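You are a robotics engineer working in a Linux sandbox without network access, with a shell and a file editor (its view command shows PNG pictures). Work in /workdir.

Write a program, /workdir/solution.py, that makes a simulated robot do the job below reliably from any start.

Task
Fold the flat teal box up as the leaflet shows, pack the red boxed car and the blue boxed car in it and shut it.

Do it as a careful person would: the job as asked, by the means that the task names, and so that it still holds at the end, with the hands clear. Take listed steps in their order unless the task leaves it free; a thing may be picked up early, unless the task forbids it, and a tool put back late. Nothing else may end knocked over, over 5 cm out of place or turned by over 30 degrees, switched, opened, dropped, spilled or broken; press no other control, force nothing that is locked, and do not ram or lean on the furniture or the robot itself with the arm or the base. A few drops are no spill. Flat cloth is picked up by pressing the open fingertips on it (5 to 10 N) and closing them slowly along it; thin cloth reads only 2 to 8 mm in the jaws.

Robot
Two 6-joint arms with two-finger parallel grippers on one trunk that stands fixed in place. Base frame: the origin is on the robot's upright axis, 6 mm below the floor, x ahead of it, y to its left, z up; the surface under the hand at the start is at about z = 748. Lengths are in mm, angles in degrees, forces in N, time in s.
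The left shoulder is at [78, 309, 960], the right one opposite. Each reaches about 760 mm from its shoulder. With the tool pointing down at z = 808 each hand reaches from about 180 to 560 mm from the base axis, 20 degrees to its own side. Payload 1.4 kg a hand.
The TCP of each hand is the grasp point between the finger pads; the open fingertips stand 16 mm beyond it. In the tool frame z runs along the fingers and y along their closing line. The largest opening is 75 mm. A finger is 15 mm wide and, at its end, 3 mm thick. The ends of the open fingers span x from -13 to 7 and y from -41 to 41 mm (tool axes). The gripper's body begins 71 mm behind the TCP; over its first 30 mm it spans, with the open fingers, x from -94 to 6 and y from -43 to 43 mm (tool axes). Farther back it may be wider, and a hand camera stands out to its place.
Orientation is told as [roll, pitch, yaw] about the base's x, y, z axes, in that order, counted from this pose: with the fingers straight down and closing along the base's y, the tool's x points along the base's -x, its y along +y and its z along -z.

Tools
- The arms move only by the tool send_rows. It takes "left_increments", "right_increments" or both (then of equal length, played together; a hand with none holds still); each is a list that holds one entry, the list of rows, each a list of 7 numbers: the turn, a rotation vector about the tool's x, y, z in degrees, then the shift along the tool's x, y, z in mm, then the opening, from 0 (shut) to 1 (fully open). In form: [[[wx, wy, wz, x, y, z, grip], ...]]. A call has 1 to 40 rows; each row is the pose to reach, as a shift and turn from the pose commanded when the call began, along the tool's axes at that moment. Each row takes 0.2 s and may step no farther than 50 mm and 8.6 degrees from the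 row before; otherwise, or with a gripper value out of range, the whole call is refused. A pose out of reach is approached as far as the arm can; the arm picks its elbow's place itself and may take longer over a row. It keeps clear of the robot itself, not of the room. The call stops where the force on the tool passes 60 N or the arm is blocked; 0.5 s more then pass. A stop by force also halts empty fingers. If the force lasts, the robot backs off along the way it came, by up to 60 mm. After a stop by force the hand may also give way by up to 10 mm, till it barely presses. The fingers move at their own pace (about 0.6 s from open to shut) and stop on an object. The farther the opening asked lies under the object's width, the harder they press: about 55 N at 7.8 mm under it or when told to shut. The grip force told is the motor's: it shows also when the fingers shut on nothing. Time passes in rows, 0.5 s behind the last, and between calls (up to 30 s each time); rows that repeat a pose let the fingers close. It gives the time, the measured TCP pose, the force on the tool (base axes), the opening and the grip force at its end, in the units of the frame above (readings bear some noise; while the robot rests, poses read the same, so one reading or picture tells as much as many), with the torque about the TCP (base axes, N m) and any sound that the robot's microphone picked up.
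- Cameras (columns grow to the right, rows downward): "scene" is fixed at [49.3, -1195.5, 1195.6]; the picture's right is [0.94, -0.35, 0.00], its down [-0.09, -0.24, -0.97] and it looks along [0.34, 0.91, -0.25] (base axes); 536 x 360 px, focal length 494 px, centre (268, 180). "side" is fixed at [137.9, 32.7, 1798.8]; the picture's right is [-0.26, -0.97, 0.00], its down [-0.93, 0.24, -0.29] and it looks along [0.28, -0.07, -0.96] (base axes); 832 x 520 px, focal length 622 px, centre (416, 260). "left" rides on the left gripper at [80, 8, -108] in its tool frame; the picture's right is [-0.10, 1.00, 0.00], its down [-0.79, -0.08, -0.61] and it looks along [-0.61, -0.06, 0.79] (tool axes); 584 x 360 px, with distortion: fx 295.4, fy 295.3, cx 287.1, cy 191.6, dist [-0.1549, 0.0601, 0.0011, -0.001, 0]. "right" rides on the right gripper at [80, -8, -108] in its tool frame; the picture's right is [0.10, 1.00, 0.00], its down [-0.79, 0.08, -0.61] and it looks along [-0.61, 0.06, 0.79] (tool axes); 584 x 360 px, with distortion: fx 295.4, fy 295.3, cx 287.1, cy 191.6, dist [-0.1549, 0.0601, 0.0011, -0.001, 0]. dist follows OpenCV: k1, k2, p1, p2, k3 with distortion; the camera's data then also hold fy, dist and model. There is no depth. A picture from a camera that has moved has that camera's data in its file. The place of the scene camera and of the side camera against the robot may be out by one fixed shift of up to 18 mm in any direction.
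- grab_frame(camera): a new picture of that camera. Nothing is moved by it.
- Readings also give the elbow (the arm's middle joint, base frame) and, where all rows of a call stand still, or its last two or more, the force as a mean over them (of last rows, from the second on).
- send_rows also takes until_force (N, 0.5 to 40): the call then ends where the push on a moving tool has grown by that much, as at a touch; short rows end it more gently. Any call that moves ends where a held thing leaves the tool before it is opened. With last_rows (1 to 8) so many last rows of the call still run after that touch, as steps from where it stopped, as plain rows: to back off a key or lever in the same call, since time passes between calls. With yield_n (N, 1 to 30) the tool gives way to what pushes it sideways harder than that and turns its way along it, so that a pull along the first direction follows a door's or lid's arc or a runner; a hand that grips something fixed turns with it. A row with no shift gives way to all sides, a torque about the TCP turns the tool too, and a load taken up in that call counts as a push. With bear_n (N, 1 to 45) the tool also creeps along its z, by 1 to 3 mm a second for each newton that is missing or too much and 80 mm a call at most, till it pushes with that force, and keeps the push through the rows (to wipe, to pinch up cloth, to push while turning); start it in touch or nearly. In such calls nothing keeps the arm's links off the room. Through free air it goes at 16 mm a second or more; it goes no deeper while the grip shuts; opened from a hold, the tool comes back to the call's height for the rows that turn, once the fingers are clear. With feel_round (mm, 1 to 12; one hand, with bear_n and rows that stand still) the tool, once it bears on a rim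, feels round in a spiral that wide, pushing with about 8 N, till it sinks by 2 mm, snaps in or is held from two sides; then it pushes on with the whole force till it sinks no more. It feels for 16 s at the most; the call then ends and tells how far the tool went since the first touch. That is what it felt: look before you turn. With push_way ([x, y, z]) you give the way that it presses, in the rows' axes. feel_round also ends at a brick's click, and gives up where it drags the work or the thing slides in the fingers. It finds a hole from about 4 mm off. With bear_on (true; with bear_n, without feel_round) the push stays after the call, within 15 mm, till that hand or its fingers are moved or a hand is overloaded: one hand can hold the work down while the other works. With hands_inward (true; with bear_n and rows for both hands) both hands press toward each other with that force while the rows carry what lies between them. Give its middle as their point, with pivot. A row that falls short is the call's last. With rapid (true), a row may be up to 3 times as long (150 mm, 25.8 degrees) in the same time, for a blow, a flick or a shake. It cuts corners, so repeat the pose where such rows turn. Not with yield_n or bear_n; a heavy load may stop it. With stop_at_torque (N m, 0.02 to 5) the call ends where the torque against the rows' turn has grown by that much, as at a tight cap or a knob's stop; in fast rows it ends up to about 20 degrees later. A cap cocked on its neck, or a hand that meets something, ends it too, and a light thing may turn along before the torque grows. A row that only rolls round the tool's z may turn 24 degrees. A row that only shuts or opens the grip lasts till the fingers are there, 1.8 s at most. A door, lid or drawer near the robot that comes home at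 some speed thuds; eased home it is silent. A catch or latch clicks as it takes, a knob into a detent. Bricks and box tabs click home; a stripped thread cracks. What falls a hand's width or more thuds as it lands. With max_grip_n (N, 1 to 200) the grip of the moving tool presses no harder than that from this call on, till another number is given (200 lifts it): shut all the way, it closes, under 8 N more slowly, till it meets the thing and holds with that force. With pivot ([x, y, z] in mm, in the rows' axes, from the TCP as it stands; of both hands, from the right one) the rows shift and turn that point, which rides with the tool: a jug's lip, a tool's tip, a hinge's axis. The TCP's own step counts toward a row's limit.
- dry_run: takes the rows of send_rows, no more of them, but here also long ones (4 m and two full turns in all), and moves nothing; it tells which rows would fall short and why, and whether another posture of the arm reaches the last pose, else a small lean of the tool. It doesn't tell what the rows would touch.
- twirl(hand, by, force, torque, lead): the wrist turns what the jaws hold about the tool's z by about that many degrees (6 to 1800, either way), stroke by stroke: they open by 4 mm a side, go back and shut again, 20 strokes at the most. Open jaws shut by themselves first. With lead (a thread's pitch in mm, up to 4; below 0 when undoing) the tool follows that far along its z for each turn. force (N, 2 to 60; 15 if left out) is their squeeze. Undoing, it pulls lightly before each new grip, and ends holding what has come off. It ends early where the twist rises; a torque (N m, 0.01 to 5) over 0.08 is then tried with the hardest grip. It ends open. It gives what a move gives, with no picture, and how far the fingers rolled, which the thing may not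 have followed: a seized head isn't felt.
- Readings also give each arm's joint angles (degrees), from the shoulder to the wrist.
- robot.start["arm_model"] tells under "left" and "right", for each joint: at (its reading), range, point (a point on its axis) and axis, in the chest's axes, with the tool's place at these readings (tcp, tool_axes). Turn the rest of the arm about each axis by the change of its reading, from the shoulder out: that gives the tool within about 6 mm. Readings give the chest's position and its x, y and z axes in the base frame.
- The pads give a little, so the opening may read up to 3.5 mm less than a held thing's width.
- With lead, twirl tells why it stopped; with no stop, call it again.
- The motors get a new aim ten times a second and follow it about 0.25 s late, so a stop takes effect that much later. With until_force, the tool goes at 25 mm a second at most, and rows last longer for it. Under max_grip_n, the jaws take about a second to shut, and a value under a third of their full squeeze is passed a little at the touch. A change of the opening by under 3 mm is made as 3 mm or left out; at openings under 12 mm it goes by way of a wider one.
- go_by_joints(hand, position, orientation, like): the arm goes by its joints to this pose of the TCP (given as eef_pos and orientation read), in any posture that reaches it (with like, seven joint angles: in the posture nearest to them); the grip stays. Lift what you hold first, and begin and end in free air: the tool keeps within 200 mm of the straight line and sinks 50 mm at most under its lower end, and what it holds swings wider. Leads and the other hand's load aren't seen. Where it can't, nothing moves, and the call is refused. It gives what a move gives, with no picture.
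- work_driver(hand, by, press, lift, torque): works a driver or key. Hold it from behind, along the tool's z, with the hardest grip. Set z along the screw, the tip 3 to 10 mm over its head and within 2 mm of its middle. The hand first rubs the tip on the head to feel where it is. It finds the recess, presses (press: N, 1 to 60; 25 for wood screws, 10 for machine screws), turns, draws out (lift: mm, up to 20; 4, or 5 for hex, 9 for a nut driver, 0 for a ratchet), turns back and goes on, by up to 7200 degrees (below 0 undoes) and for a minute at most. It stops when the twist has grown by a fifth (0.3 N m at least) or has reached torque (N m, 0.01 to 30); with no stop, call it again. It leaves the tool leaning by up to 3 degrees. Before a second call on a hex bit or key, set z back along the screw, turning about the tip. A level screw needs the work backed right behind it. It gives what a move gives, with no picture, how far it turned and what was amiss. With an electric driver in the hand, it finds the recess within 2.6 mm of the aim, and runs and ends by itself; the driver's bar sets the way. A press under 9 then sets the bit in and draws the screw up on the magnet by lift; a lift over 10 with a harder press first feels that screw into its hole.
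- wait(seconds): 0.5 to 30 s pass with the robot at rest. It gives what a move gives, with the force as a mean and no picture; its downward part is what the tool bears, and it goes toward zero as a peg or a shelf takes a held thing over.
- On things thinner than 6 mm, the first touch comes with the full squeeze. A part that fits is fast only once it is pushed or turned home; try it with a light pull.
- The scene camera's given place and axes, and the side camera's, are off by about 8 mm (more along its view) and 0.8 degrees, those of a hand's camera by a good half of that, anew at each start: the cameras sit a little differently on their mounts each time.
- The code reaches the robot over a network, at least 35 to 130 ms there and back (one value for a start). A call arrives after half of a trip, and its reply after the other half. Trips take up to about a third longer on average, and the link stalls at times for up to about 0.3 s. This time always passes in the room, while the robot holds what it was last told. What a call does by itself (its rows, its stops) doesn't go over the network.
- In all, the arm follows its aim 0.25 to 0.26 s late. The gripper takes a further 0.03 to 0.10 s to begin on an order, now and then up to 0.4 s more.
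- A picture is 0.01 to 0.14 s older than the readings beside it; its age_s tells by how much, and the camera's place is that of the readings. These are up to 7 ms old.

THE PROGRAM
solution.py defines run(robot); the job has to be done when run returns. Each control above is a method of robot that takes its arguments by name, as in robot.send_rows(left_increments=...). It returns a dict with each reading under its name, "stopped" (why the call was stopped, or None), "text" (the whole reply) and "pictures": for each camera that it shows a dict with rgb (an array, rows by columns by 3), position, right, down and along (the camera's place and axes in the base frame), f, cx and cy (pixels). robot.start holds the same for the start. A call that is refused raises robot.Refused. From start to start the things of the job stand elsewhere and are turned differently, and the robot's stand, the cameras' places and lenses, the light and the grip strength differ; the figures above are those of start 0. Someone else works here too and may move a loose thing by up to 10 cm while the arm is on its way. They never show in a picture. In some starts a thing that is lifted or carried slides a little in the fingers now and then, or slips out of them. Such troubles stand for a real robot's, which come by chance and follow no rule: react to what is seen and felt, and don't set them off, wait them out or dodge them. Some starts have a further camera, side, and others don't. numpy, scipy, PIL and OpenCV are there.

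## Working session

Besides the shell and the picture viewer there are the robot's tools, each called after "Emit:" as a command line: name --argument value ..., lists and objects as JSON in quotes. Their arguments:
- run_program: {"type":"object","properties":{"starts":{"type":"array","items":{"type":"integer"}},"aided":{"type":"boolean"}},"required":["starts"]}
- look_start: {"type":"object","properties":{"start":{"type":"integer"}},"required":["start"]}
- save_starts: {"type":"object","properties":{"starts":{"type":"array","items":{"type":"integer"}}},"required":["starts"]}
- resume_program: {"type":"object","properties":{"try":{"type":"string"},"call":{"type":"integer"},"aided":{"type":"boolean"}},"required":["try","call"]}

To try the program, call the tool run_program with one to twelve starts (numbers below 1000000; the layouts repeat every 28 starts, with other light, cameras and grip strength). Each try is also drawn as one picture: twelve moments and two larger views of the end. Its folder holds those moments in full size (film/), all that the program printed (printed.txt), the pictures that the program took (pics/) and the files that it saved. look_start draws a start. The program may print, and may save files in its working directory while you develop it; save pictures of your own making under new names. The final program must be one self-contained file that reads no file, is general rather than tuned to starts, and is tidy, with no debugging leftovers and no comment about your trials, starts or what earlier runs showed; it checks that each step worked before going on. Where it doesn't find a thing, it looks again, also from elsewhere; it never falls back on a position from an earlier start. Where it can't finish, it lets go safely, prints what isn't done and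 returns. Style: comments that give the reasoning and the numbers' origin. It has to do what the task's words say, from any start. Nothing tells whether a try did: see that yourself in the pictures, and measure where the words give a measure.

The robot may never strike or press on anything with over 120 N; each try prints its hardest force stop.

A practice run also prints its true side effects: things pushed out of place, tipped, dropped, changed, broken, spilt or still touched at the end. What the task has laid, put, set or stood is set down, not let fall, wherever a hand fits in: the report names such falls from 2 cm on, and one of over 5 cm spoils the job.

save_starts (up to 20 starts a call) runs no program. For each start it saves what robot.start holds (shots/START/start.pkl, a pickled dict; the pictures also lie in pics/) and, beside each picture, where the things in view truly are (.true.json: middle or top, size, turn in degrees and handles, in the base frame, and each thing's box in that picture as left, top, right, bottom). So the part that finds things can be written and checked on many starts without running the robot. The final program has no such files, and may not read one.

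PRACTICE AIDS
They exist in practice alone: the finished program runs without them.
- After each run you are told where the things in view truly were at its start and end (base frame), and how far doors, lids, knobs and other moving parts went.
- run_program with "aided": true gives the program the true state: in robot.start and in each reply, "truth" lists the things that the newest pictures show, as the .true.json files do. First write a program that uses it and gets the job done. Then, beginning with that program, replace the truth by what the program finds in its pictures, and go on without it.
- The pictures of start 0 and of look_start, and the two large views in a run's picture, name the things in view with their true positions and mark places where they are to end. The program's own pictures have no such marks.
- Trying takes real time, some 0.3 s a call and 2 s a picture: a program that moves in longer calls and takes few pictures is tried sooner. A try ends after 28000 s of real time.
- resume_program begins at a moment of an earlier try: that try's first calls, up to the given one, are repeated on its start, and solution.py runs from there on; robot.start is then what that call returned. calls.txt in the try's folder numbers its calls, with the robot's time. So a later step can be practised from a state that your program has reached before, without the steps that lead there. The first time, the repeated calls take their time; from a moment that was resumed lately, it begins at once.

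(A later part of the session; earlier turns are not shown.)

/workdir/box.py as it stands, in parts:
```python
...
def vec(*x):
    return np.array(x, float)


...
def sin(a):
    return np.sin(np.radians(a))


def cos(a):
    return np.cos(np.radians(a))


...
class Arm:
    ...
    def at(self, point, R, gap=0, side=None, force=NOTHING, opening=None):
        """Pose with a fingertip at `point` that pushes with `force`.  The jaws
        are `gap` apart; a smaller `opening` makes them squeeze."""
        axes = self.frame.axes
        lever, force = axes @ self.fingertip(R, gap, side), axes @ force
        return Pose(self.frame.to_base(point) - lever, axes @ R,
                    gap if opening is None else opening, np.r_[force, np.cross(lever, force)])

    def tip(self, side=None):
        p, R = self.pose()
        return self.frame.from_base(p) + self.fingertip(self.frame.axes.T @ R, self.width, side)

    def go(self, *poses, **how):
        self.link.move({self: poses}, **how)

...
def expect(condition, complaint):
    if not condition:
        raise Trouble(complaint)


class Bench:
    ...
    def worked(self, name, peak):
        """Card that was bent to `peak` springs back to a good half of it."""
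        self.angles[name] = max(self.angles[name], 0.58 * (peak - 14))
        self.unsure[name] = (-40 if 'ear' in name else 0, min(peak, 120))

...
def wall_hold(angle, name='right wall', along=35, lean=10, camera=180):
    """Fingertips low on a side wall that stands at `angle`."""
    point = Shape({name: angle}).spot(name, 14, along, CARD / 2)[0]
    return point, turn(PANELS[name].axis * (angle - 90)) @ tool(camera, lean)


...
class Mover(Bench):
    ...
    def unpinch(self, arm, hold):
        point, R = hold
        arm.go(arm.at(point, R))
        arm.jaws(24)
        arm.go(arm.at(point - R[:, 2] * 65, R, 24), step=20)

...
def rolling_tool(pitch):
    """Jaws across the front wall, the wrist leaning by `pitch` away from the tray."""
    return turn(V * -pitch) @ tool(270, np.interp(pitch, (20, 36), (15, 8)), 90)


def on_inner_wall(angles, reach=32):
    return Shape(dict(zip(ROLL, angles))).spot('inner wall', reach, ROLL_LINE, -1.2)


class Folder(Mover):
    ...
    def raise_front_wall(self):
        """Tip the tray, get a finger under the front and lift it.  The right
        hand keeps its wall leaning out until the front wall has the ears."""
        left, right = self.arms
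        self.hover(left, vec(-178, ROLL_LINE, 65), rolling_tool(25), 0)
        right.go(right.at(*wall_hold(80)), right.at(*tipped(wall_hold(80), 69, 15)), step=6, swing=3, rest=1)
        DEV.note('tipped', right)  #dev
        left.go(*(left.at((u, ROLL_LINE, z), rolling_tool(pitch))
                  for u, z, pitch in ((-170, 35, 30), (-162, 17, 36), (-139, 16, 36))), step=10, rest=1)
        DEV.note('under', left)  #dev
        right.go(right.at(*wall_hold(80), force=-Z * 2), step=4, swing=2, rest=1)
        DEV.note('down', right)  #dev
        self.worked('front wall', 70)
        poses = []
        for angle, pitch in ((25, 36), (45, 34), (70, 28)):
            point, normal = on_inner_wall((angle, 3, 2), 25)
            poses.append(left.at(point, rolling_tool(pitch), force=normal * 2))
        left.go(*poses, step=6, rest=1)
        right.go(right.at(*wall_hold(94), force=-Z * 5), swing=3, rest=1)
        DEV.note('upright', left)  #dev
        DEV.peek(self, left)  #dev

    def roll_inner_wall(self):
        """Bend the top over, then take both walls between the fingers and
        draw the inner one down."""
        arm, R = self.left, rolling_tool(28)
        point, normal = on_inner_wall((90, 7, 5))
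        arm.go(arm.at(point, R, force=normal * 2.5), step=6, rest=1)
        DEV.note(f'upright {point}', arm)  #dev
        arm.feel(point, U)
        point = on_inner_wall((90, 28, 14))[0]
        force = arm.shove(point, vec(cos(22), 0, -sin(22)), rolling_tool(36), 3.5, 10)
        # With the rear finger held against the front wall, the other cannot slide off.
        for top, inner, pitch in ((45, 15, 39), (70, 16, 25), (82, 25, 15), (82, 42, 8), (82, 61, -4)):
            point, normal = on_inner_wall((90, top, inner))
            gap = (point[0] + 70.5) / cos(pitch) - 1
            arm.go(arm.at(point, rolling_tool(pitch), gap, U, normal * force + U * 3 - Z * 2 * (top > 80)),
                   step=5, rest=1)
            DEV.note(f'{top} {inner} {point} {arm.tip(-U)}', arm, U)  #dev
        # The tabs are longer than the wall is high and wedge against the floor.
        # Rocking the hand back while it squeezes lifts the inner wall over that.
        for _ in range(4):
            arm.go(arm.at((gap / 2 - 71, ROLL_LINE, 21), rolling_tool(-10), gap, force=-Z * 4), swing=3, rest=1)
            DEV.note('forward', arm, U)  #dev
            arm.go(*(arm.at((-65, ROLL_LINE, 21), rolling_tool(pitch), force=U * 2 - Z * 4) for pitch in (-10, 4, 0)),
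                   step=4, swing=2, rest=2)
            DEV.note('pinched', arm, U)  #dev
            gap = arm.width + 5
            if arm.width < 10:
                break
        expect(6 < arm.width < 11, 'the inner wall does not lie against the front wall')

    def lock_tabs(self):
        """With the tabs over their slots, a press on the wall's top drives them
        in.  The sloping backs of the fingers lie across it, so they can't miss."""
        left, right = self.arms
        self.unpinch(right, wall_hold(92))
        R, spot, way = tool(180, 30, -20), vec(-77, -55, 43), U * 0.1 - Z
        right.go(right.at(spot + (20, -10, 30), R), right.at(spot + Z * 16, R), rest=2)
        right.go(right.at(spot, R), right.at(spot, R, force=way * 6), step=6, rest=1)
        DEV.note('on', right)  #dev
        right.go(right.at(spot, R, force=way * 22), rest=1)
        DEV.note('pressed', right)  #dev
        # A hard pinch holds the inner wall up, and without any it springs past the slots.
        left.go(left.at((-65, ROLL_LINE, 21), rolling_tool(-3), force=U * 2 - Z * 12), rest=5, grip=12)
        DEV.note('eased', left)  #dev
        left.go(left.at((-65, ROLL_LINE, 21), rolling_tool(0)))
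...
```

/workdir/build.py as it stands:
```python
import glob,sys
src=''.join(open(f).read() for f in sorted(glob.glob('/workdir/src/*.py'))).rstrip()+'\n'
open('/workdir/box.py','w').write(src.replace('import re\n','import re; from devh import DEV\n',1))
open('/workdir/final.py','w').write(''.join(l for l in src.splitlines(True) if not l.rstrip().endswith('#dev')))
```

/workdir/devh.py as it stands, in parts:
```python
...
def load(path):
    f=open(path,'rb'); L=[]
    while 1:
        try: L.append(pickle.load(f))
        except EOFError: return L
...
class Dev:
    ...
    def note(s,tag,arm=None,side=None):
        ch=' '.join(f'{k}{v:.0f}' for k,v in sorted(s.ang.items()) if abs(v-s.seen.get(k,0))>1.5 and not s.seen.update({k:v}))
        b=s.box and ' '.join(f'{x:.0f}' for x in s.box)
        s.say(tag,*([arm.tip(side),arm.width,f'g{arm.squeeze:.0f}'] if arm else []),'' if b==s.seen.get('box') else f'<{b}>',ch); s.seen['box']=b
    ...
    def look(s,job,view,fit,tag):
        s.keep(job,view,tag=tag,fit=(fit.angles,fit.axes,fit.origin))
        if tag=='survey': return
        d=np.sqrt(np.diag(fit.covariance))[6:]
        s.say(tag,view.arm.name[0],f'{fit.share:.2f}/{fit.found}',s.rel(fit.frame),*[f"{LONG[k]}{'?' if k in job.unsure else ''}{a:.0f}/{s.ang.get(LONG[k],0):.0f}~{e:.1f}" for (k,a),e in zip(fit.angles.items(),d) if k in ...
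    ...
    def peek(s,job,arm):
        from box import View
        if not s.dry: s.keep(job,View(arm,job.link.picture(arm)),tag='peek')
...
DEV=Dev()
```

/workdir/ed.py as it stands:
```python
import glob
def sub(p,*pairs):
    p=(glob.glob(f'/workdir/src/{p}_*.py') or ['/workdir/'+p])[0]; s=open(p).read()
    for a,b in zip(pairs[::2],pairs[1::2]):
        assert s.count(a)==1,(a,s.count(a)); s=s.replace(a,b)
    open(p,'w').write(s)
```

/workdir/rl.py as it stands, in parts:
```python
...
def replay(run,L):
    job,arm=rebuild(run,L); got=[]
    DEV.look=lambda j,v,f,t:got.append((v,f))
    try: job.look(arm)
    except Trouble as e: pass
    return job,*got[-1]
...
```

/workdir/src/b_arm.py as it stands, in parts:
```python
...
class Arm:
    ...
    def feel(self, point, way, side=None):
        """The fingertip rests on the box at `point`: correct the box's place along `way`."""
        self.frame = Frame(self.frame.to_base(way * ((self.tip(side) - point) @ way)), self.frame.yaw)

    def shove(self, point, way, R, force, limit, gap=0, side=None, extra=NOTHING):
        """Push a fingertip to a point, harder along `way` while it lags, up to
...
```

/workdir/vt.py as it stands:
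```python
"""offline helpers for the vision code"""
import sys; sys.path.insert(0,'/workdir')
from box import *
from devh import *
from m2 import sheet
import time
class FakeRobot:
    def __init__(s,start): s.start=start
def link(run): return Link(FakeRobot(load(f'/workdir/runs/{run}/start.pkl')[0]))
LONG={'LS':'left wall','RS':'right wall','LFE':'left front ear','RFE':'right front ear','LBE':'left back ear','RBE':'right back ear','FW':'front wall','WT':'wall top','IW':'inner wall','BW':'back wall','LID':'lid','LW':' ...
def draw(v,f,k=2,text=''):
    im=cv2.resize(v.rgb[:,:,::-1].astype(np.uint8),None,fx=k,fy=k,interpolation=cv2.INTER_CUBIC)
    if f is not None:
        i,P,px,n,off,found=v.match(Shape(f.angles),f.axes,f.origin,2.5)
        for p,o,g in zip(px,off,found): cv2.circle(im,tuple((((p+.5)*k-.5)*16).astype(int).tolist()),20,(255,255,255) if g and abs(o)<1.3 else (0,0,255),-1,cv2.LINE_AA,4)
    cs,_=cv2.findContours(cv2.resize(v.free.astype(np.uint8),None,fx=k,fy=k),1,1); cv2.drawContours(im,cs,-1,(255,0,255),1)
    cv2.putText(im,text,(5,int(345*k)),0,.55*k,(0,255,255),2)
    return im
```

```bash
cd /workdir && cat src/j_lid.py w_all.py devh.py
```

```text
# ------------------------------------------------------------------ the lid

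def on_lid(back, lid, reach):
    return Shape({'back wall': back, 'lid': lid}).spot('lid', reach, 0, -2.2)


def on_flap(lid, flap):
    return Shape({'back wall': 90, 'lid': lid, 'flap': flap}).spot('flap', 19, 0, -2.2)[0]


FLAP_TOOL = tool(270, 22, 130)
CREASE_MOMENT = 120                         # N mm that bend a long crease


class Job(Folder):
    def push_lid(self, back, lid, reach, lean, share=1.0, gap=0, extra=NOTHING):
        point, normal = on_lid(back, lid, reach)
        return self.right.at(point, tool(270, lean, 0), gap, -U if gap else None,
                             normal * share * CREASE_MOMENT / reach + extra)

    def raise_back_wall(self):
        """Tip the tray, get a finger under the lid and push it up.  The back
        wall sinks again to about 35 degrees, which leaves the tray open."""
        left, right = self.arms
        self.hover(right, vec(262, 0, 75), tool(270, 20, 0), 0)
        left.go(left.at(*tipped(FRONT_HOLD, -70.5, 14)), swing=3, rest=1)
        DEV.note('tipped', left)  #dev
        right.go(right.at((255, 0, 25), tool(270, 36, 0)), right.at((215, 0, 15), tool(270, 42, 0)), step=10, rest=1)
        left.go(left.at(*FRONT_HOLD, force=-Z * 6), swing=3, rest=1)
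        DEV.note('down', right)  #dev
        self.worked('back wall', 76)
        right.go(*(self.push_lid(back, 8, reach, lean, 0.8)
                   for back, reach, lean in ((25, 105, 42), (45, 95, 42), (70, 85, 32), (92, 75, 20))), step=10, rest=2)
        DEV.note('up', right)  #dev
        right.go(*(self.push_lid(back, 0, reach, lean, 0)
                   for back, reach, lean in ((80, 85, 28), (60, 105, 38), (36, 125, 38), (34, 155, 22))),
                 right.at((270, -20, 160), tool(270, 15, 0)), step=15)
        DEV.note('rest')  #dev

    def lower_lid(self):
        left, right = self.arms
        self.hover(left, vec(-100, 0, 80), FLAP_TOOL, 0)
        self.hover(right, vec(280, -30, 170), tool(270, 15, 0), 72)
        back = self.angles['back wall']
        left.go(left.at((-85, 0, 25), FLAP_TOOL), left.at((-73, 0, 25), FLAP_TOOL), step=10)
        right.go(self.push_lid(back - 7, 0, 150, 30, 0, 72), self.push_lid(back - 6, 0, 115, 40, 0, 72), step=15)
        self.worked('back wall', 90)
        self.worked('lid', 68)
        right.go(self.push_lid(65, 0, 112, 34, 1, 72), self.push_lid(91, 8, 105, 25, 1, 72), step=8, rest=1)
        DEV.note('up', right, -U)  #dev
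        for down in (3, 4.5, 6, 7.5, 9):
            right.go(self.push_lid(91, 10, 52, 28, 1, 72, -Z * down), step=8, rest=1)
            reach = norm((right.tip(-U) - on_lid(90, 0, 0)[0])[::2])
            DEV.note(f'slid {reach:.0f}', right, -U)  #dev
            if reach < 57:
                break
        right.go(*(self.push_lid(91, lid, reach, 33, 1, 72, -Z * 1.5) for lid in (20, 27, 34)), step=8, rest=1)
        DEV.note('34', right, -U)  #dev
        left.go(left.at((-105, 0, 40), FLAP_TOOL), left.at((-115, 0, 105), FLAP_TOOL), step=15)
        right.go(*(self.push_lid(91, lid, reach, 33, 1, 72, U * cos(lid) * 1.5) for lid in range(38, 69, 6)),
                 step=8, rest=1)
        point, normal = on_lid(90, 68, reach)
        DEV.note(f'arc {point}', right, -U)  #dev
        extra = normal * (right.shove(point, normal, tool(270, 33, 0), 2.2, 6, 72, -U) - 2.2)
        gap = (71.5 - point[0]) / cos(33) - 1
        right.go(self.push_lid(90, 68, reach, 33, 1, gap, extra), rest=2)
        DEV.note(f'backed {extra}', right, -U)  #dev
        DEV.peek(self, left)  #dev
        return reach, gap, extra

    def shut(self):
        left, right = self.arms
        reach, gap, extra = self.lower_lid()
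        first, force = self.angles['flap'], 4
        left.go(left.at(on_flap(68, first - 25), FLAP_TOOL), step=15, rest=1)
        for lid, flap, share in ((68, first, 0), (68, first + 15, .8), (68, 108, 1), (68, 108, 1), (73, 106, 1), (79, 103, 1)):
            push = force * share * vec(sin(lid), 0, -cos(lid)) - Z * (lid - 68) / 8
            self.link.move({left: [left.at(on_flap(lid, flap), FLAP_TOOL, force=push)],
                            right: [self.push_lid(90, lid, reach, 33, 1 - 0.45 * share, gap, extra - U * force * share * 0.6)]},
                           step=4, rest=2)
            DEV.note(f'{lid} {flap:.0f} {force:.1f} {on_flap(lid, flap)} rear {right.tip(U)}', left)  #dev
            if flap > 100:
                force = np.clip(force + 0.2 * (right.tip(U)[0] - 71.5 - left.tip()[0] + on_flap(lid, flap)[0]), 2, 10)
        self.link.move({left: [left.at(on_flap(79, 103) - U * 8, FLAP_TOOL)],
                        right: [self.push_lid(90, 81, reach, 33, 1.65, gap, extra)]}, step=4, rest=1)
        DEV.note('eased')  #dev
        left.go(left.at((-100, 0, 70), FLAP_TOOL))
        right.go(*(self.push_lid(90, 91, reach, 25, share, 70) for share in (1.8, 2.4)), step=4, rest=2)
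        DEV.note('pressed', right, -U)  #dev
        right.go(self.push_lid(90, 91, reach, 25, 0, 70), self.push_lid(90, 40, reach, 25, 0, 70),
                 right.at((120, 0, 150), tool(270, 20, 0), OPEN), step=8)
        self.angles.update({'back wall': 88, 'lid': 93, 'flap': 86})
        self.link.wait(5)
        self.hover(left, vec(-100, 0, 110), FLAP_TOOL)
        DEV.note('off')  #dev

    def lay_out(self):
        for colour in WAITING:
            self.put_aside(colour)
        # A side wall is the handle by which the box is moved, so one is raised where the blank lies.
        for _ in range(5):
            walls = [name for name in SIDE_WALLS if self.stance(name, (0, -10, 10))]
            if max(map(self.angles.get, SIDE_WALLS)) > 48:
                break
            if walls:
                self.raise_side_wall(max(walls, key=self.angles.get))
            else:
                self.drag(360, 0)
        self.bring(FOR_SIDES)
        for colour in WAITING:
            self.put_aside(colour)

    def fold_sides(self):
        for name in SIDE_WALLS:
            self.bring(FOR_SIDES)
            if self.angles[name] < 55:
                self.raise_side_wall(name)
        self.bring(FOR_SIDES)
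        self.overbend_left_wall()

    def fold_front(self):
        left, right = self.arms
        self.fold_ear(right, 'right front ear', 62, helper=left)
        self.hover(right, vec(40, -100, 90), wall_hold(75)[1])
        hold = wall_hold(self.angles['right wall'])
        self.pinch(right, hold, 2.2)
        self.carry(right, hold, FOR_FRONT)
        right.go(*(right.at(*wall_hold(angle), force=-Z * 8) for angle in np.linspace(self.angles['right wall'], 82, 3)),
                 swing=4, rest=2)
        self.angles['right wall'] = 82
        self.fold_ear(left, 'left front ear', 60)
        self.raise_front_wall()
        self.roll_inner_wall()
        self.lock_tabs()
        right.go(right.at((130, -130, 130), tool(240, 10, 0), OPEN))

    def fold_back(self):
        left, right = self.arms
        self.pinch(left, FRONT_HOLD, 8.8)
        self.carry(left, FRONT_HOLD, FOR_BACK)
        left.go(left.at(*FRONT_HOLD, force=-Z * 6), rest=1)
        self.fold_ear(right, 'right back ear', 84)
        self.fold_ear(right, 'left back ear', 84)
        for name, *how in (('right wing', 190, tool(0), 174, 91, 29), ('left wing', 190, tool(0), 174, 91),
                           ('flap', 0, tool(270), 122, 54)):
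            expect(any(self.crease(right, name, *how) for _ in range(7)), f'the {name} does not stay up')
        self.raise_back_wall()
        self.unpinch(left, FRONT_HOLD)

    def pack_red(self):
        self.hover(self.left, vec(-60, 25, 95), tool(200, 10, 135))
        self.pack('red')
        self.park(self.left)

    def pack_blue(self):
        right = self.right
        self.park(right)
        self.pack('blue')
        right.go(right.at((30, -31, 170), tool(-20, 8, 0), OPEN), right.at((200, -31, 185), tool(270), OPEN))


STAGES = (('find the box and the cars', Job.survey), ('lay out the work', Job.lay_out),
          ('fold the side walls', Job.fold_sides), ('fold and lock the front', Job.fold_front),
          ('fold the back and the lid', Job.fold_back), ('pack the red car', Job.pack_red),
          ('pack the blue car', Job.pack_blue), ('shut the box', Job.shut))
import sys; sys.path.insert(0,'/workdir')
import box,traceback,glob
from box import *
from devh import *
def run(robot):
    k0=0
    if robot.start['t']>1:
        f=[f for f in sorted(glob.glob('/workdir/runs/*/state_*.pkl')) if f[14:17]>='061']
        key=[*robot.start['left_eef_pos'],*robot.start['right_eef_pos']]
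        f=min(f[::-1],key=lambda f:round(norm(np.concatenate([a.reading[0] for a in pickle.load(open(f,'rb'))[0].arms])-key),2))
        job=DEV.restore(robot,f); k0=int(f[-5]); DEV.say('FROM',f)
    else: job=Job(Counted(robot))
    DEV.dump('start.pkl',load(f[:-11]+'start.pkl')[0] if k0 else {k:v for k,v in robot.start.items() if k!='pictures'})
    try:
        for k in range(k0,len(STAGES)):
            if k>k0: DEV.save(job,k)
            STAGES[k][1](job)
    except Trouble as e:
        DEV.note('TROUBLE '+str(e)); print(k,e,[f'{f.name}:{f.lineno}' for f in traceback.extract_tb(e.__traceback__)][1:4])
"""development hooks: logging, truth, checkpoints"""
import pickle, numpy as np
from lib0 import SHORT
np.set_printoptions(precision=1,suppress=True,linewidth=170)
LONG={v:k for k,v in {'LS':'left wall','RS':'right wall','LFE':'left front ear','RFE':'right front ear','LBE':'left back ear','RBE':'right back ear','FW':'front wall','WT':'wall top','IW':'inner wall','BW':'back wall','LID':'lid','LW':'left wing','RW':'right wing','FL':'flap'}.items()}
def load(path):
    f=open(path,'rb'); L=[]
    while 1:
        try: L.append(pickle.load(f))
        except EOFError: return L
class Counted:
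    def __init__(s,r): s._r=r; s.start=r.start; s.Refused=r.Refused; DEV.take(r.start)
    def __getattr__(s,k):
        f=getattr(s._r,k)
        def g(**a):
            DEV.n+=1; r=f(**a); DEV.take(r); return r
        return g
class Dev:
    n=0; t=0; tips=[]; ang={}; seen={}; box=None; cars=[]; truth=[]; verbose=True; dry=False
    def take(s,r):
        s.t=r.get('t',s.t); s.truth=r.get('truth',[]); cars=[]
        for t in s.truth:
            n=t['name']
            if n=='flat teal box': s.box=[*t['centre'],(t['yaw']+270)%360-180,t['tilt']]
            elif n[14:] in SHORT: s.ang[SHORT[n[14:]]]=t['now']
            elif n=='boxed car': cars.append(t)
        s.cars=cars
    def dump(s,name,x):
        if not s.dry:
            with open(name,'ab') as f: pickle.dump(x,f)
    def say(s,*a):
        if not s.dry:
            with open('dev.txt','a') as f: print(f'{s.n} {s.t:.0f}s',*a,file=f)
    def log(s,link,todo):
        r=link.reply; note=[l for l in r['text'].split('\n') if not l.startswith(('stops so far','t:','left_','right_','left joints','right joints','chest','truth'))]
        if note: s.say('NOTE',note)
        s.dump('log.pkl',dict(n=s.n,t=r['t'],**{a.name:dict(frm=a.sent,path=np.array([q for q,_ in todo.get(a,[])[:40]]),q=a.q,w=a.width,bias=a.bias,F=r[a.name+'_ft_force'],tip=a.tip()) for a in link.arms}))
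    def note(s,tag,arm=None,side=None):
        ch=' '.join(f'{k}{v:.0f}' for k,v in sorted(s.ang.items()) if abs(v-s.seen.get(k,0))>1.5 and not s.seen.update({k:v}))
        b=s.box and ' '.join(f'{x:.0f}' for x in s.box)
        s.say(tag,*([arm.tip(side),arm.width,f'g{arm.squeeze:.0f}'] if arm else []),'' if b==s.seen.get('box') else f'<{b}>',ch); s.seen['box']=b
    off=None
    def rel(s,frame):
        "frame error against the truth, in the box's axes, less the calibration's own shift"
        from box import Frame,vec,wrap
        if not s.box or s.off is None: return ''
        t=Frame(s.off.to_base(vec(*s.box[:3])),s.box[3]+s.off.yaw); return np.r_[t.from_base(frame.origin),wrap(frame.yaw-t.yaw)]
    def anchor(s,job):
        from box import Frame,vec,turn,Z
        if not s.box: return
        y=job.frame.yaw-s.box[3]; s.off=Frame(job.frame.origin-turn(Z*y)@vec(*s.box[:3]),y); s.say('anchor',job.frame.origin-s.box[:3],round(y,1))
        for c in job.cars: s.car(job,[],c)
    def keep(s,job,view,**k):
        a=view.arm; s.dump('looks.pkl',dict(n=s.n,h=a.name,c=view.lens,q=view.q,arms=[(b.q,b.width,b.errors) for b in job.arms],frame=tuple(job.frame),angles=dict(job.angles),unsure=dict(job.unsure),ang=dict(s.ang),box=s.box,cars=s.cars,**k))
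    def look(s,job,view,fit,tag):
        s.keep(job,view,tag=tag,fit=(fit.angles,fit.axes,fit.origin))
        if tag=='survey': return
        d=np.sqrt(np.diag(fit.covariance))[6:]
        s.say(tag,view.arm.name[0],f'{fit.share:.2f}/{fit.found}',s.rel(fit.frame),*[f"{LONG[k]}{'?' if k in job.unsure else ''}{a:.0f}/{s.ang.get(LONG[k],0):.0f}~{e:.1f}" for (k,a),e in zip(fit.angles.items(),d) if k in LONG and (k in job.unsure or s.ang and abs(a-s.ang.get(LONG[k],0))>4)])
    def tips_seen(s,job,arm,side,tag=''):
        "both fingertips in the box frame as the camera tells them, against the readings"
        from box import View,UNCALIBRATED,vec,turn
        if s.dry: return
        v=View(arm,job.link.picture(arm)); ang={k:s.ang.get(n,0) for k,n in LONG.items()}
        f=v.fit(arm.frame,ang,UNCALIBRATED,reaches=(16,12,8,5,2.5,2.5)); p,R=arm.pose()
        s.keep(job,v,tag='tips')
        s.note(f"{tag} {f.share:.2f}/{f.found} seen {(p+arm.fingertip(R,arm.width,arm.frame.axes@side)-f.origin)@f.axes} {(p+arm.fingertip(R,arm.width,-arm.frame.axes@side)-f.origin)@f.axes} read {arm.tip(-side)} F{job.link.reply[arm.name+'_ft_force']} g{job.link.reply[arm.name+'_finger_force']}",arm,side)
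    def peek(s,job,arm):
        from box import View
        if not s.dry: s.keep(job,View(arm,job.link.picture(arm)),tag='peek')
    def car(s,job,views,colour):
        from box import wrap,vec
        c=job.cars[colour]; e=''
        if views: s.keep(job,views[-1],tag='car',colour=colour,car=tuple(c))
        if s.cars and s.off is not None:
            t=min(s.cars,key=lambda t:np.linalg.norm(t['centre']-c.place)); e=np.r_[(c.place-s.off.to_base(t['centre']))[:2],wrap(c.yaw-t['yaw']-s.off.yaw,180)]
        s.say('car',colour,c.place,f'{c.yaw:.0f} score {c.score:.2f} err',e)
    def save(s,job,name):
        if s.dry: return
        l=job.link; r,rep=l.robot,l.reply; l.robot=l.reply=None
        pickle.dump((job,s.n,s.ang,s.off),open(f'state_{name}.pkl','wb')); l.robot,l.reply=r,rep; s.say('SAVED',name)
    def restore(s,robot,path):
        job,s.n,ang,s.off=pickle.load(open(path,'rb')); s.ang.update(ang); job.link.robot=Counted(robot); job.link.reply=robot.start; job.link.__dict__.setdefault("clicks",0); return job
DEV=Dev()
```

```bash
cd /workdir && ls runs | tail -20; for r in 063_start15 063_start101; do echo == $r; sed -n '/SAVED 3/,$p' runs/$r/dev.txt | cut -c1-220; done
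```

```text
055_start15
056_start15
057_start0
057_start14
057_start15
057_start6
058_start15
059_start15
060_start15
061_start0
061_start14
061_start15
061_start6
062_start0
062_start101
062_start102
062_start15
063_start101
063_start102
063_start15
== 063_start15
143 302s SAVED 3
145 306s look r 0.99/287 [-2.1  2.1  0.3  0.6] LFE?-23/-21~2.0
148 309s look l 0.95/120 [ 0.6 -1.1  0.3  0.3]
153 321s ear [-40.3 -64.1  34.4] [-41.8 -71.1  32. ] 0.0 g44  RFE145 RS57
156 330s free  RFE75
158 331s look r 0.93/257 [-1.1  0.2  0.3  0.4] RFE?75/75~0.7
161 336s look r 0.99/145 [-1.1 -2.5 -0.2  0.3]
164 339s look r 1.00/207 [-1.6 -2.8 -0.6  0.1]
167 345s pinched [ 35.3 -84.2  13.7] 2.0 g58 <343 -6 743 1 0> 
168 350s carried [ 34.1 -82.5  13.3] 2.0 g58 <411 20 744 -48 1> 
171 356s look l 0.87/197 [-2.3 -0.5 -0.4 -0. ]
174 364s ear [-42.5  37.1  28.6] [-37.2  44.3  30.7] 0.0 g44 <412 19 743 -48 0> LFE147 LS91 RS80
175 367s free <412 19 743 -49 0> LFE76 LS84
177 369s look l 0.96/178 [-0.5 -1.4  0.4  0.4] LFE?76/76~0.7
180 372s look l 0.98/202 [-1.3  0.4  0.1  0.6]
182 376s tipped [ 42.1 -73.7  31.9] 2.0 g58 <416 19 768 -49 14> BW3 LID12 RS78
183 379s under [-139.7   24.5   17.3] 0.0 g45  
184 381s down [ 36.8 -73.   16.3] 2.0 g58 <418 18 756 -51 9> FW12 IW6 LID2 RS87 WT7
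186 387s upright [-93.9  26.1  73.6] 0.0 g45 <419 14 743 -51 0> BW0 FW61 LFE82 LS78 RFE89 RS92
188 389s upright [-64.1  25.   83.1] [-60.6  27.8  86.1] 0.0 g45  FW85 LFE88
189 390s shove 3.5 lag 0.1 [-46.4  25.   76.1] [-45.7  29.   78. ] 0.0 g45  FW91 IW13 LFE93 WT17
190 392s 45 15 [-37.8  25.   67.6] [-58.2  30.3  50.6] [-26.2  29.8  79.1] 40.8 g0  LFE96 RFE90 WT35
191 393s 70 16 [-30.8  25.   51.7] [-60.5  29.3  48.6] [-20.3  30.1  70.1] 43.6 g0  IW-0 LFE94 WT26
192 394s 82 25 [-30.8  25.   38.6] [-60.8  29.   47.9] [-20.3  29.9  61. ] 40.6 g0  
193 396s 82 42 [-34.1  25.   29.7] [-61.   28.8  47.8] [-22.3  29.6  55.3] 37.4 g0  
194 397s 82 61 [-40.8  25.   21.4] [-79.8  28.3  22.9] [-49.4  28.4  20.1] 28.6 g1  FW72 LFE85 WT18
195 398s forward [-51.   27.5  12.9] 28.6 g1  FW75 WT20
196 402s pinched [-62.2  26.7  18.8] 5.0 g58 <416 16 743 -49 0> FW90 IW-4 LFE90 WT2
196 402s TROUBLE the inner wall does not lie against the front wall  
== 063_start101
121 252s SAVED 3
123 256s look r 0.99/321 [-2.2  2.3  1.2  0.4] LFE?-40/-38~1.4
126 260s look l 0.97/115 [-3.5 -0.5 -0.3  0.2]
131 272s ear [-40.8 -60.5  33.4] [-42.1 -68.4  32. ] 0.0 g34  RFE147 RS64
134 281s free  RFE76
136 282s look r 0.96/346 [-1.4  1.5  1.4  0.3] RFE?76/76~0.7
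139 287s look r 0.99/156 [-2.7 -1.7 -0.1  0.1]
142 290s look r 0.67/149 [-2.9 -2.8 -0.3  0.3]
145 296s pinched [ 35.8 -83.2  15.2] 2.1 g50 <337 -5 749 3 0> 
146 300s carried [ 35.2 -78.8  16.7] 2.1 g50 <403 38 750 -47 1> RS63
149 306s look l 0.89/183 [-1.1  0.8 -2.  -0.1]
152 315s ear [-44.3  32.9  25.4] [-46.4  40.6  27.8] 0.0 g38 <405 37 749 -48 0> LFE144 LS94 RS80
153 318s free  LFE75 LS89
155 320s look l 0.97/223 [-0.2 -1.  -1.2 -0.2] LFE?74/75~0.7
158 323s look l 0.96/250 [-1.8  0.8 -2.   0.2]
160 328s tipped [ 41.8 -73.6  32.5] 2.1 g50 <407 36 775 -48 15> BW3 LID12
161 330s under [-138.1   25.1   16.2] 0.0 g36  
162 333s down [ 37.3 -72.4  17.5] 2.1 g50 <408 36 763 -50 10> FW12 IW6 LID2 RS88 RW3 WT7
164 338s upright [-94.6  24.2  73.1] 0.0 g35 <410 36 749 -49 0> BW0 FW62 LFE83 LID0 LS80 RFE89 RS92
166 340s upright [-64.1  25.   83.1] [-60.7  26.8  85.9] 0.0 g36  FW88 LFE89
167 342s shove 3.5 lag 0.1 [-46.4  25.   76.1] [-45.7  26.9  77.8] 0.0 g36 <410 35 749 -49 0> FW91 IW13 LFE92 WT20
168 344s 45 15 [-37.8  25.   67.6] [-59.9  28.3  50.3] [-27.7  27.9  78.2] 40.6 g0 <411 35 749 -50 0> LFE94 RFE91 WT36
169 345s 70 16 [-30.8  25.   51.7] [-61.1  27.7  49.8] [-20.8  28.6  71.6] 43.8 g0 <411 34 749 -50 0> IW0 RFE93 WT29
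170 346s 82 25 [-30.8  25.   38.6] [-61.   27.9  49.8] [-20.4  29.   62.9] 40.6 g0  
171 348s 82 42 [-34.1  25.   29.7] [-60.8  28.   49.8] [-22.2  28.9  57.5] 37.4 g0  RFE90
172 349s 82 61 [-40.8  25.   21.4] [-70.   28.1  49.6] [-39.1  28.7  48.1] 29.0 g1 <412 34 749 -50 0> FW80 LFE87 WT27
173 350s forward [-50.4  24.7  14.2] 29.0 g1 <411 34 749 -50 0> FW75 IW2 WT20
174 354s pinched [-62.1  23.   20.9] 5.2 g49 <408 36 749 -48 0> FW90 IW-2 LBE-34 LFE89 WT3
174 354s TROUBLE the inner wall does not lie against the front wall  
```

```bash
cd /workdir && cat runs/063_start102/dev.txt | cut -c1-200 | head -120
```

```text
19 25s misfits [1.1 0.6 1.  1.4 1.4 1.3 1.1 1.3]
19 25s anchor [ 1.7  2.9 -1.6] -0.3
19 25s car red [302.  226.5 731.4] 162 score 0.62 err [-0.5  2.  -1.2]
19 25s car blue [ 354.5 -215.5  731.4] 98 score 0.25 err [ -4.9  -0.7 -16.2]
19 25s SAVED 1
21 39s car red [302.  223.5 731.4] 162 score 0.89 err [-0.5 -1.  -1.2]
23 45s gripped red [162.   0.   0.] [295.3 226.1 739.4] 35.0 g12 <418 56 733 0 0> 
26 51s set red [ 1.2 -0.8  2. ] [487.2 214.3 737.4] 35.0 g12  
31 58s car blue [ 418.5 -265.   731.4] 8 score 0.33 err [ 59.1 -50.2  73.8]
33 61s car blue [ 363.  -219.5  731.4] 115 score 0.49 err [ 3.6 -4.7  1.3]
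36 68s car blue [ 359.5 -218.5  731.4] 115 score 0.64 err [ 0.1 -3.7  1.3]
38 73s gripped blue [115.   0.   0.] [ 357.2 -213.8  738.7] 35.2 g12  
41 83s set blue [0.4 1.6 5.2] [ 250.4 -256.4  740.6] 35.0 g11  
44 88s stance left ('right wall', -40) [-1.  0.  0.] [ 0.  0. -1.]
47 93s look l 0.98/264 [-0.5  0.2 -0.6 -0.1]
50 102s shut [-42.1 -44.1  -9.4] 69.8 g16  
51 105s broken [-43.  -40.   -8.5] 66.0 g16  RS35
52 107s top 61 61 [-43.5 -41.5  -8.5] 57.2 g11  RS65
53 108s NOTE ['stopped in row 2 (left hand): the held thing left the tool; the commanded pose is now the measured one']
54 114s open [-44.1 -40.1  39.9] 75.0 g0 <419 65 734 -1 0> RS30
54 114s stance left ('right wall', -20) [-1.  0.  0.] [ 0.  0. -1.]
56 116s look l 0.92/216 [-1.9  0.6 -1.1  0. ] RS?31/30~1.2
59 123s shut [-24.2 -37.9  -4.3] 74.0 g13 <419 65 733 -1 0> RS-0
60 126s broken [-23.6 -35.1  -4.3] 46.5 g0  RS12
61 128s top 110 39 [-24.7 -33.9  -6.5] 25.8 g0  
62 129s over 25 [-24.2 -33.6  -6.7] 21.5 g0  
63 134s open [-18.  -40.7  48. ] 58.0 g0 <419 66 734 -1 0> 
63 134s stance left ('right wall', -20) [-1.  0.  0.] [ 0.  0. -1.]
65 135s look l 0.96/288 [-1.4 -0.6 -2.   0.1] RS?14/12~2.0
68 144s shut [-24.7 -40.2  -8.4] 74.5 g16 <419 65 733 -1 0> RS-0
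69 146s broken [-24.2 -36.1  -8.2] 51.5 g0  RS11
70 148s top 79 56 [-22.3 -38.1  -4.5] 42.5 g0  
71 153s open [-19.8 -47.9  49.9] 59.8 g0 <419 65 734 -1 0> 
71 153s stance left ('right wall', -20) [-1.  0.  0.] [ 0.  0. -1.]
73 155s look l 0.97/243 [-1.6 -0.2 -1.6  0.3] RS?11/11~2.1
76 164s shut [-21.  -43.2  -9.7] 68.8 g15 <419 65 733 -1 0> 
77 166s broken [-21.7 -39.8  -8.9] 62.8 g16  RS48
78 168s top 74 57 [-20.  -43.8  -4.8] 51.8 g9  RS78
79 173s open [-20.7 -48.9  50.8] 69.8 g0 <418 68 734 -1 0> RS38
79 173s stance left ('right wall', -20) [-1.  0.  0.] [ 0.  0. -1.]
81 174s look l 0.92/205 [-0.5 -0.8 -1.4 -0.2] RS?37/38~1.3
84 182s shut [-19.4 -37.8  -3.5] 68.0 g8 <418 68 733 -1 0> 
85 185s broken [-19.8 -36.8  -3.7] 42.2 g0  RS96
86 187s top 107 42 [-19.9 -36.2  -4.3] 31.5 g0  RS117
87 189s over 27 [-20.4 -35.6  -4.7] 23.5 g10  RBE-6 RFE-6 RS138
88 193s open [-18.9 -40.2  51.5] 58.2 g0 <418 71 734 -2 0> RBE-0 RFE-0 RS73
88 193s stance left ('right wall', -20) [-1.  0.  0.] [ 0.  0. -1.]
90 195s look l 0.97/189 [-1.4  0.3 -1.1  0.3] RS?73/73~0.9
93 200s bring right [  0.  -80.7  14.9] [334.   0.   0.]
95 203s look r 0.71/226 [-2.6 -0.2 -1.8  0.6]
98 209s pinched [ -0.1 -80.6  12.8] 2.0 g54 <419 71 734 -2 0> 
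99 213s carried [  3.1 -72.7  13.7] 2.0 g53 <338 8 734 -1 0> 
104 218s look r 0.79/217 [-0.9 -2.7 -1.5  0.3]
105 220s SAVED 2
105 220s stance left ('left wall', 0) [-1.  0.  0.] [ 0.  0. -1.]
108 224s look l 0.99/215 [-0.7 -1.6 -1.3  0.3]
111 233s shut [-3.6 58.5 -7.2] 71.5 g16 <338 8 733 -1 0> 
112 236s broken [-1.6 51.6 -4.8] 55.5 g0  
113 238s top 61 61 [-0.6 48.9 -2.1] 50.5 g0  
114 243s open [-3.1 50.  46.7] 67.0 g0 <338 8 734 -1 0> 
114 243s stance left ('left wall', 0) [-1.  0.  0.] [ 0.  0. -1.]
116 245s look l 0.96/191 [-0.1 -0.7 -1.5  0.7] LS?6/0~2.3
119 254s shut [-3.4 58.3 -6.8] 71.0 g8 <338 8 733 -1 0> 
120 257s broken [-1.6 51.5 -4.6] 55.0 g0  
121 259s top 68 59 [-0.2 49.4 -1.9] 46.0 g0  
122 264s open [-3.9 48.2 46.1] 63.8 g0 <338 8 734 -1 0> 
122 264s stance left ('left wall', 0) [-1.  0.  0.] [ 0.  0. -1.]
124 265s look l 0.96/191 [-0.3 -0.8 -1.6  0.7] LS?6/0~2.3
127 275s shut [-2.1 58.9 -7.2] 67.5 g17 <338 8 733 -1 0> 
128 278s broken [-0.1 49.9 -3. ] 62.5 g18  LS32
129 280s top 68 59 [ 0.7 48.5 -1.8] 55.8 g12  LS62
130 281s NOTE ['stopped in row 2 (left hand): the force on the tool passed its limit at 60 N (the readings are from after the stop); the commanded pose is now the measured one']
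130 281s TROUBLE stopped in row 2 (left hand): the force on the tool passed its limit at 60 N (the readings are from after the stop); the commanded pose is now the measured one <337 2 734 -1 0> LS28
```

```bash
cd /workdir && cat rl.py; python - <<'E'
from devh import *
for r in ('063_start15','063_start101','062_start0','062_start102'):
    L=load(f'runs/{r}/looks.pkl')
    print(r,[(l['n'],l['tag']) for l in L if l['tag']=='peek'])
E
```

```text
"""replay looks: rl.py run:n run:n ... -> v/rl.png"""
from vt import *
import box
def rebuild(run,L):
    job=Job(FakeRobot(load(f'/workdir/runs/{run}/start.pkl')[0]))
    for a,(q,w,e) in zip(job.arms,L['arms']): a.q,a.width,a.errors=q,w,e
    job.frame=Frame(*L['frame']); job.angles=dict(L['angles']); job.unsure=dict(L['unsure']); job.link.picture=lambda a:L['c']
    DEV.dry=True; DEV.box=L['box']; DEV.ang=L['ang']
    try: DEV.off=pickle.load(open(f'/workdir/runs/{run}/state_1.pkl','rb'))[3]
    except Exception:
        import glob; g=glob.glob(f'/workdir/runs/*_{run.split("_")[1]}/state_*.pkl'); DEV.off=pickle.load(open(sorted(g)[-1],'rb'))[3] if g else None
    return job,job.arms[L['h']=='right']
def replay(run,L):
    job,arm=rebuild(run,L); got=[]
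    DEV.look=lambda j,v,f,t:got.append((v,f))
    try: job.look(arm)
    except Trouble as e: pass
    return job,*got[-1]
if __name__=='__main__':
    ims=[]
    for a in sys.argv[1:]:
        run,n=a.split(':'); run=run if 'start' in run else run.replace('_','_start'); L=[l for l in load(f'/workdir/runs/{run}/looks.pkl') if l['n']==int(n)][-1]
        job,v,f=replay(run,L); ims.append(draw(v,f,1.3,f'{a} {f.share:.2f}/{f.found} {DEV.rel(f.frame)}'))
    ims+=[ims[0]*0]*(len(ims)%2 if len(ims)>1 else 0)
    cv2.imwrite('/workdir/v/rl.png',np.vstack([np.hstack(ims[i:i+2]) for i in range(0,len(ims),2)]))
063_start15 [(187, 'peek')]
063_start101 [(165, 'peek')]
062_start0 [(163, 'peek')]
062_start102 [(161, 'peek')]
```

```bash
cd /workdir && cat > t16.py <<'E'
from rl import *
ims=[]
for run,n in (('063_start15',187),('063_start101',165),('062_start0',163),('062_start102',161)):
    L=[l for l in load(f'/workdir/runs/{run}/looks.pkl') if l['n']==n][-1]
    L['angles'].update({'front wall':62,'wall top':6,'inner wall':5,'right wall':92,'right front ear':89,'left front ear':83}); L['unsure']={'front wall':(45,92)}
    job,v,f=replay(run,L); ims.append(draw(v,f,1.3,f'{run} {f.share:.2f}/{f.found} {DEV.rel(f.frame)}'))
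    print(run,{k:(round(f.angles[n]),round(L['ang'][k])) for n,k in LONG.items() if k in('FW','WT','IW','LS','RS')},np.sqrt(np.diag(f.covariance))[:6])
cv2.imwrite('/workdir/v/rl.png',np.vstack([np.hstack(ims[i:i+2]) for i in range(0,len(ims),2)]))
E
python t16.py
```

```text
063_start15 {} [0.3 0.3 0.3 1.6 0.9 1. ]
063_start101 {} [0.3 0.3 0.3 1.5 1.  1. ]
062_start0 {} [0.3 0.3 0.3 1.8 1.1 1.1]
062_start102 {} [0.3 0.3 0.3 1.6 1.  1.1]
```

View /workdir/v/rl.png

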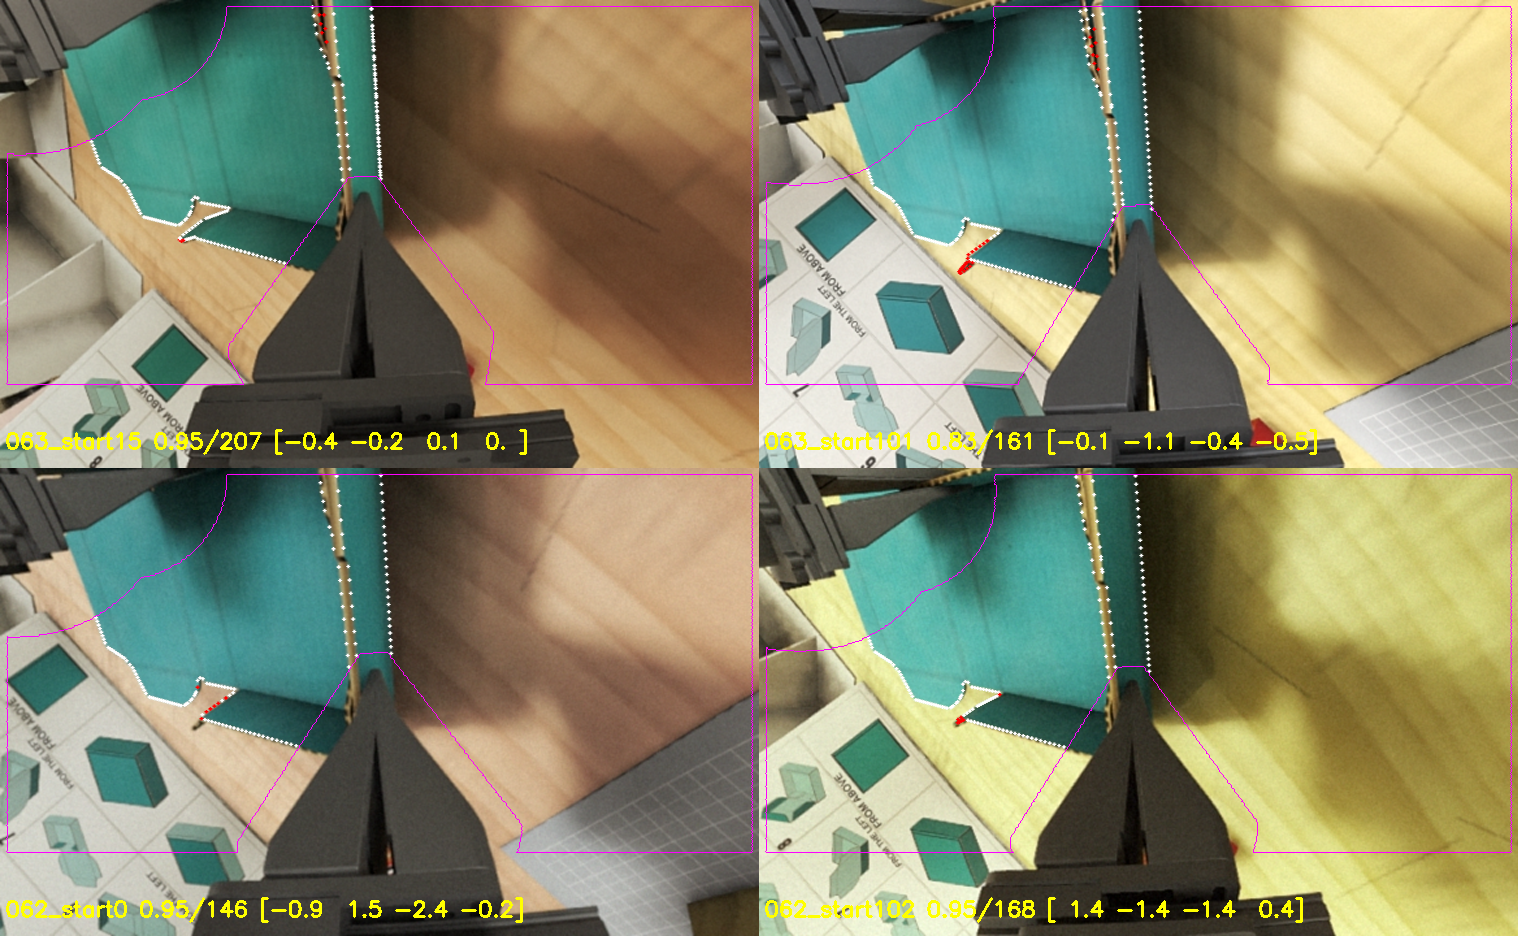

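```bash
cd /workdir && python - <<'E'
from ed import sub
sub('i','''        DEV.note('upright', left)  #dev
        DEV.peek(self, left)  #dev
''','''        DEV.note('upright', left)  #dev
        self.angles.update({'right wall': 92, 'wall top': 6, 'inner wall': 6,
                            'left front ear': 84, 'right front ear': 88})
        self.look(left)
        expect(self.angles['front wall'] > 45, 'the front wall did not come up')
''','''        arm, R = self.left, rolling_tool(28)
        point, normal = on_inner_wall((90, 7, 5))
        arm.go(arm.at(point, R, force=normal * 2.5), step=6, rest=1)
        DEV.note(f'upright {point}', arm)  #dev
        arm.feel(point, U)
        point = on_inner_wall((90, 28, 14))[0]
        force = arm.shove(point, vec(cos(22), 0, -sin(22)), rolling_tool(36), 3.5, 10)
        # With the rear finger held against the front wall, the other cannot slide off.
        for top, inner, pitch in ((45, 15, 39), (70, 16, 25), (82, 25, 15), (82, 42, 8), (82, 61, -4)):
''','''        arm, force = self.left, 2.5
        for top, inner, pitch in ((7, 5, 28), (26, 13, 36), (45, 15, 36), (60, 16, 30), (74, 17, 22)):
            point, normal = on_inner_wall((90, top, inner))
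            force = arm.shove(point, normal, rolling_tool(pitch), force, 10, 46, U)
        expect(arm.tip(-U)[2] < 40, 'the top of the front wall does not bend over')
        # With the rear finger held against the front wall, the other cannot slide off.
        for top, inner, pitch in ((82, 25, 15), (82, 42, 8), (82, 61, -4)):
''','''        self.unpinch(right, wall_hold(92))
        R, spot, way''','''        self.unpinch(right, wall_hold(92))
        right.frame = self.frame
        R, spot, way''','''self.worked('front wall', 70)''','''self.worked('front wall', 85)''')
E
python build.py && cp w_all.py solution.py
```

```text
(no output)
```

Emit:
resume_program --try "063_start15" --call 143 --aided true

```text
start 15: the program ran to its end; ended at 501 s after 102 calls; force stops 0; side effects: car box front is still touched; car box inner is still touched; car box lid is still touched; picture: runs/064_start15/film.png
truly, at the start (base frame, mm): flat teal box middle [441.0, 126.0, 743.0], turned -82.0 degrees; boxed car middle [302.0, 301.0, 755.0], turned -27.0 degrees; flat teal box inside top [442.0, 126.0, 744.0], turned -82.0 degrees; boxed car middle [479.0, -92.0, 755.0], turned 3.0 degrees; carburetor middle [378.0, -335.0, 754.0], turned -85.0 degrees; flat teal box left front ear middle [335.0, 210.0, 743.0], turned to -0.0 degrees (shut 90.0, open 0.0); flat teal box left side middle [427.0, 223.0, 743.0], turned to 0.0 degrees (shut 90.0, open 0.0); crank pulley middle [377.0, -255.0, 750.0], turned -85.0 degrees; flat teal box wall top middle [326.0, 110.0, 743.0], turned to -0.0 degrees (shut 90.0, open 0.0); flat teal box front wall middle [351.0, 114.0, 743.0], turned to -0.0 degrees (shut 90.0, open 0.0); flat teal box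 inner wall middle [302.0, 107.0, 743.0], turned to 0.0 degrees (shut 90.0, open 0.0); finned valve cover middle [488.0, -326.0, 751.0], turned -85.0 degrees; flat teal box left back ear middle [516.0, 235.0, 743.0], turned to 0.0 degrees (shut 90.0, open 0.0); intake manifold middle [486.0, -246.0, 753.0], turned -85.0 degrees; flat teal box right front ear middle [362.0, 16.0, 743.0], turned to -0.0 degrees (shut 90.0, open 0.0); flat teal box back wall middle [531.0, 138.0, 743.0], turned to -0.0 degrees (shut 90.0, open 0.0)
truly, at the end (base frame, mm): flat teal box middle [339.0, 50.0, 743.0], turned -157.0 degrees; boxed car middle [504.0, 206.0, 755.0], turned 0.0 degrees; flat teal box inside top [340.0, 49.0, 745.0], turned -157.0 degrees; boxed car middle [261.0, -253.0, 757.0], turned 90.0 degrees; flat teal box right lid wing middle [329.0, -149.0, 744.0], turned to 1.4 degrees (shut 90.0, open 0.0); flat teal box left front ear middle [359.0, 130.0, 765.0], turned to 89.5 degrees (shut 90.0, open 0.0); flat teal box wall top middle [313.0, 111.0, 786.0], turned to 83.0 degrees (shut 90.0, open 0.0); flat teal box inner wall middle [314.0, 108.0, 765.0], turned to 97.5 degrees (shut 90.0, open 0.0); flat teal box front wall middle [312.0, 114.0, 765.0], turned to 89.5 degrees (shut 90.0, open 0.0); flat teal box right front ear middle [267.0, 91.0, 765.0], turned to 89.5 degrees (shut 90.0, open 0.0); flat teal box lid middle [409.0, -112.0, 744.0], turned to 1.2 degrees (shut 90.0, open 0.0); flat teal box left side middle [410.0, 81.0, 765.0], turned to 88.9 degrees (shut 90.0, open 0.0); flat teal box lid flap middle [441.0, -186.0, 745.0], turned to 0.0 degrees (shut 90.0, open 0.0); crank pulley middle [377.0, -255.0, 750.0], turned -85.0 degrees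; flat teal box right back ear middle [317.0, -31.0, 765.0], turned to 90.7 degrees (shut 90.0, open 0.0); flat teal box back wall middle [375.0, -33.0, 743.0], turned to -0.7 degrees (shut 90.0, open 0.0)
truly, parts that move: flat teal box left front ear turns from 90 (shut) to 0 (open) degrees: -0 at the start, -37.8 to 151.2 on the way, 89.5 at the end; flat teal box left side turns from 90 (shut) to 0 (open) degrees: 0 at the start, 0 to 149.4 on the way, 88.9 at the end; flat teal box wall top turns from 90 (shut) to 0 (open) degrees: -0 at the start, -0 to 84.4 on the way, 83 at the end; flat teal box front wall turns from 90 (shut) to 0 (open) degrees: -0 at the start, -0 to 90.7 on the way, 89.5 at the end; flat teal box inner wall turns from 90 (shut) to 0 (open) degrees: 0 at the start, 0 to 119.8 on the way, 97.5 at the end; flat teal box left back ear turns from 90 (shut) to 0 (open) degrees: 0 at the start, -37.8 to 172 on the way, 90.7 at the end; flat teal box right front ear turns from 90 (shut) to 0 (open) degrees: -0 at the start, -0 to 143.4 on the way, 89.5 at the end; flat teal box back wall turns from 90 (shut) to 0 (open) degrees: -0 at the start, -0.7 to 3 on the way, -0.7 at the end
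4 right hand out of reach, approached as far as the arm can: row 21 (row 21: the arm would meet the robot's body; short by 5.0 mm and 1.0 degrees) ['fold_back:1632', '<genexpr>:1632', 'crease:1269']
```

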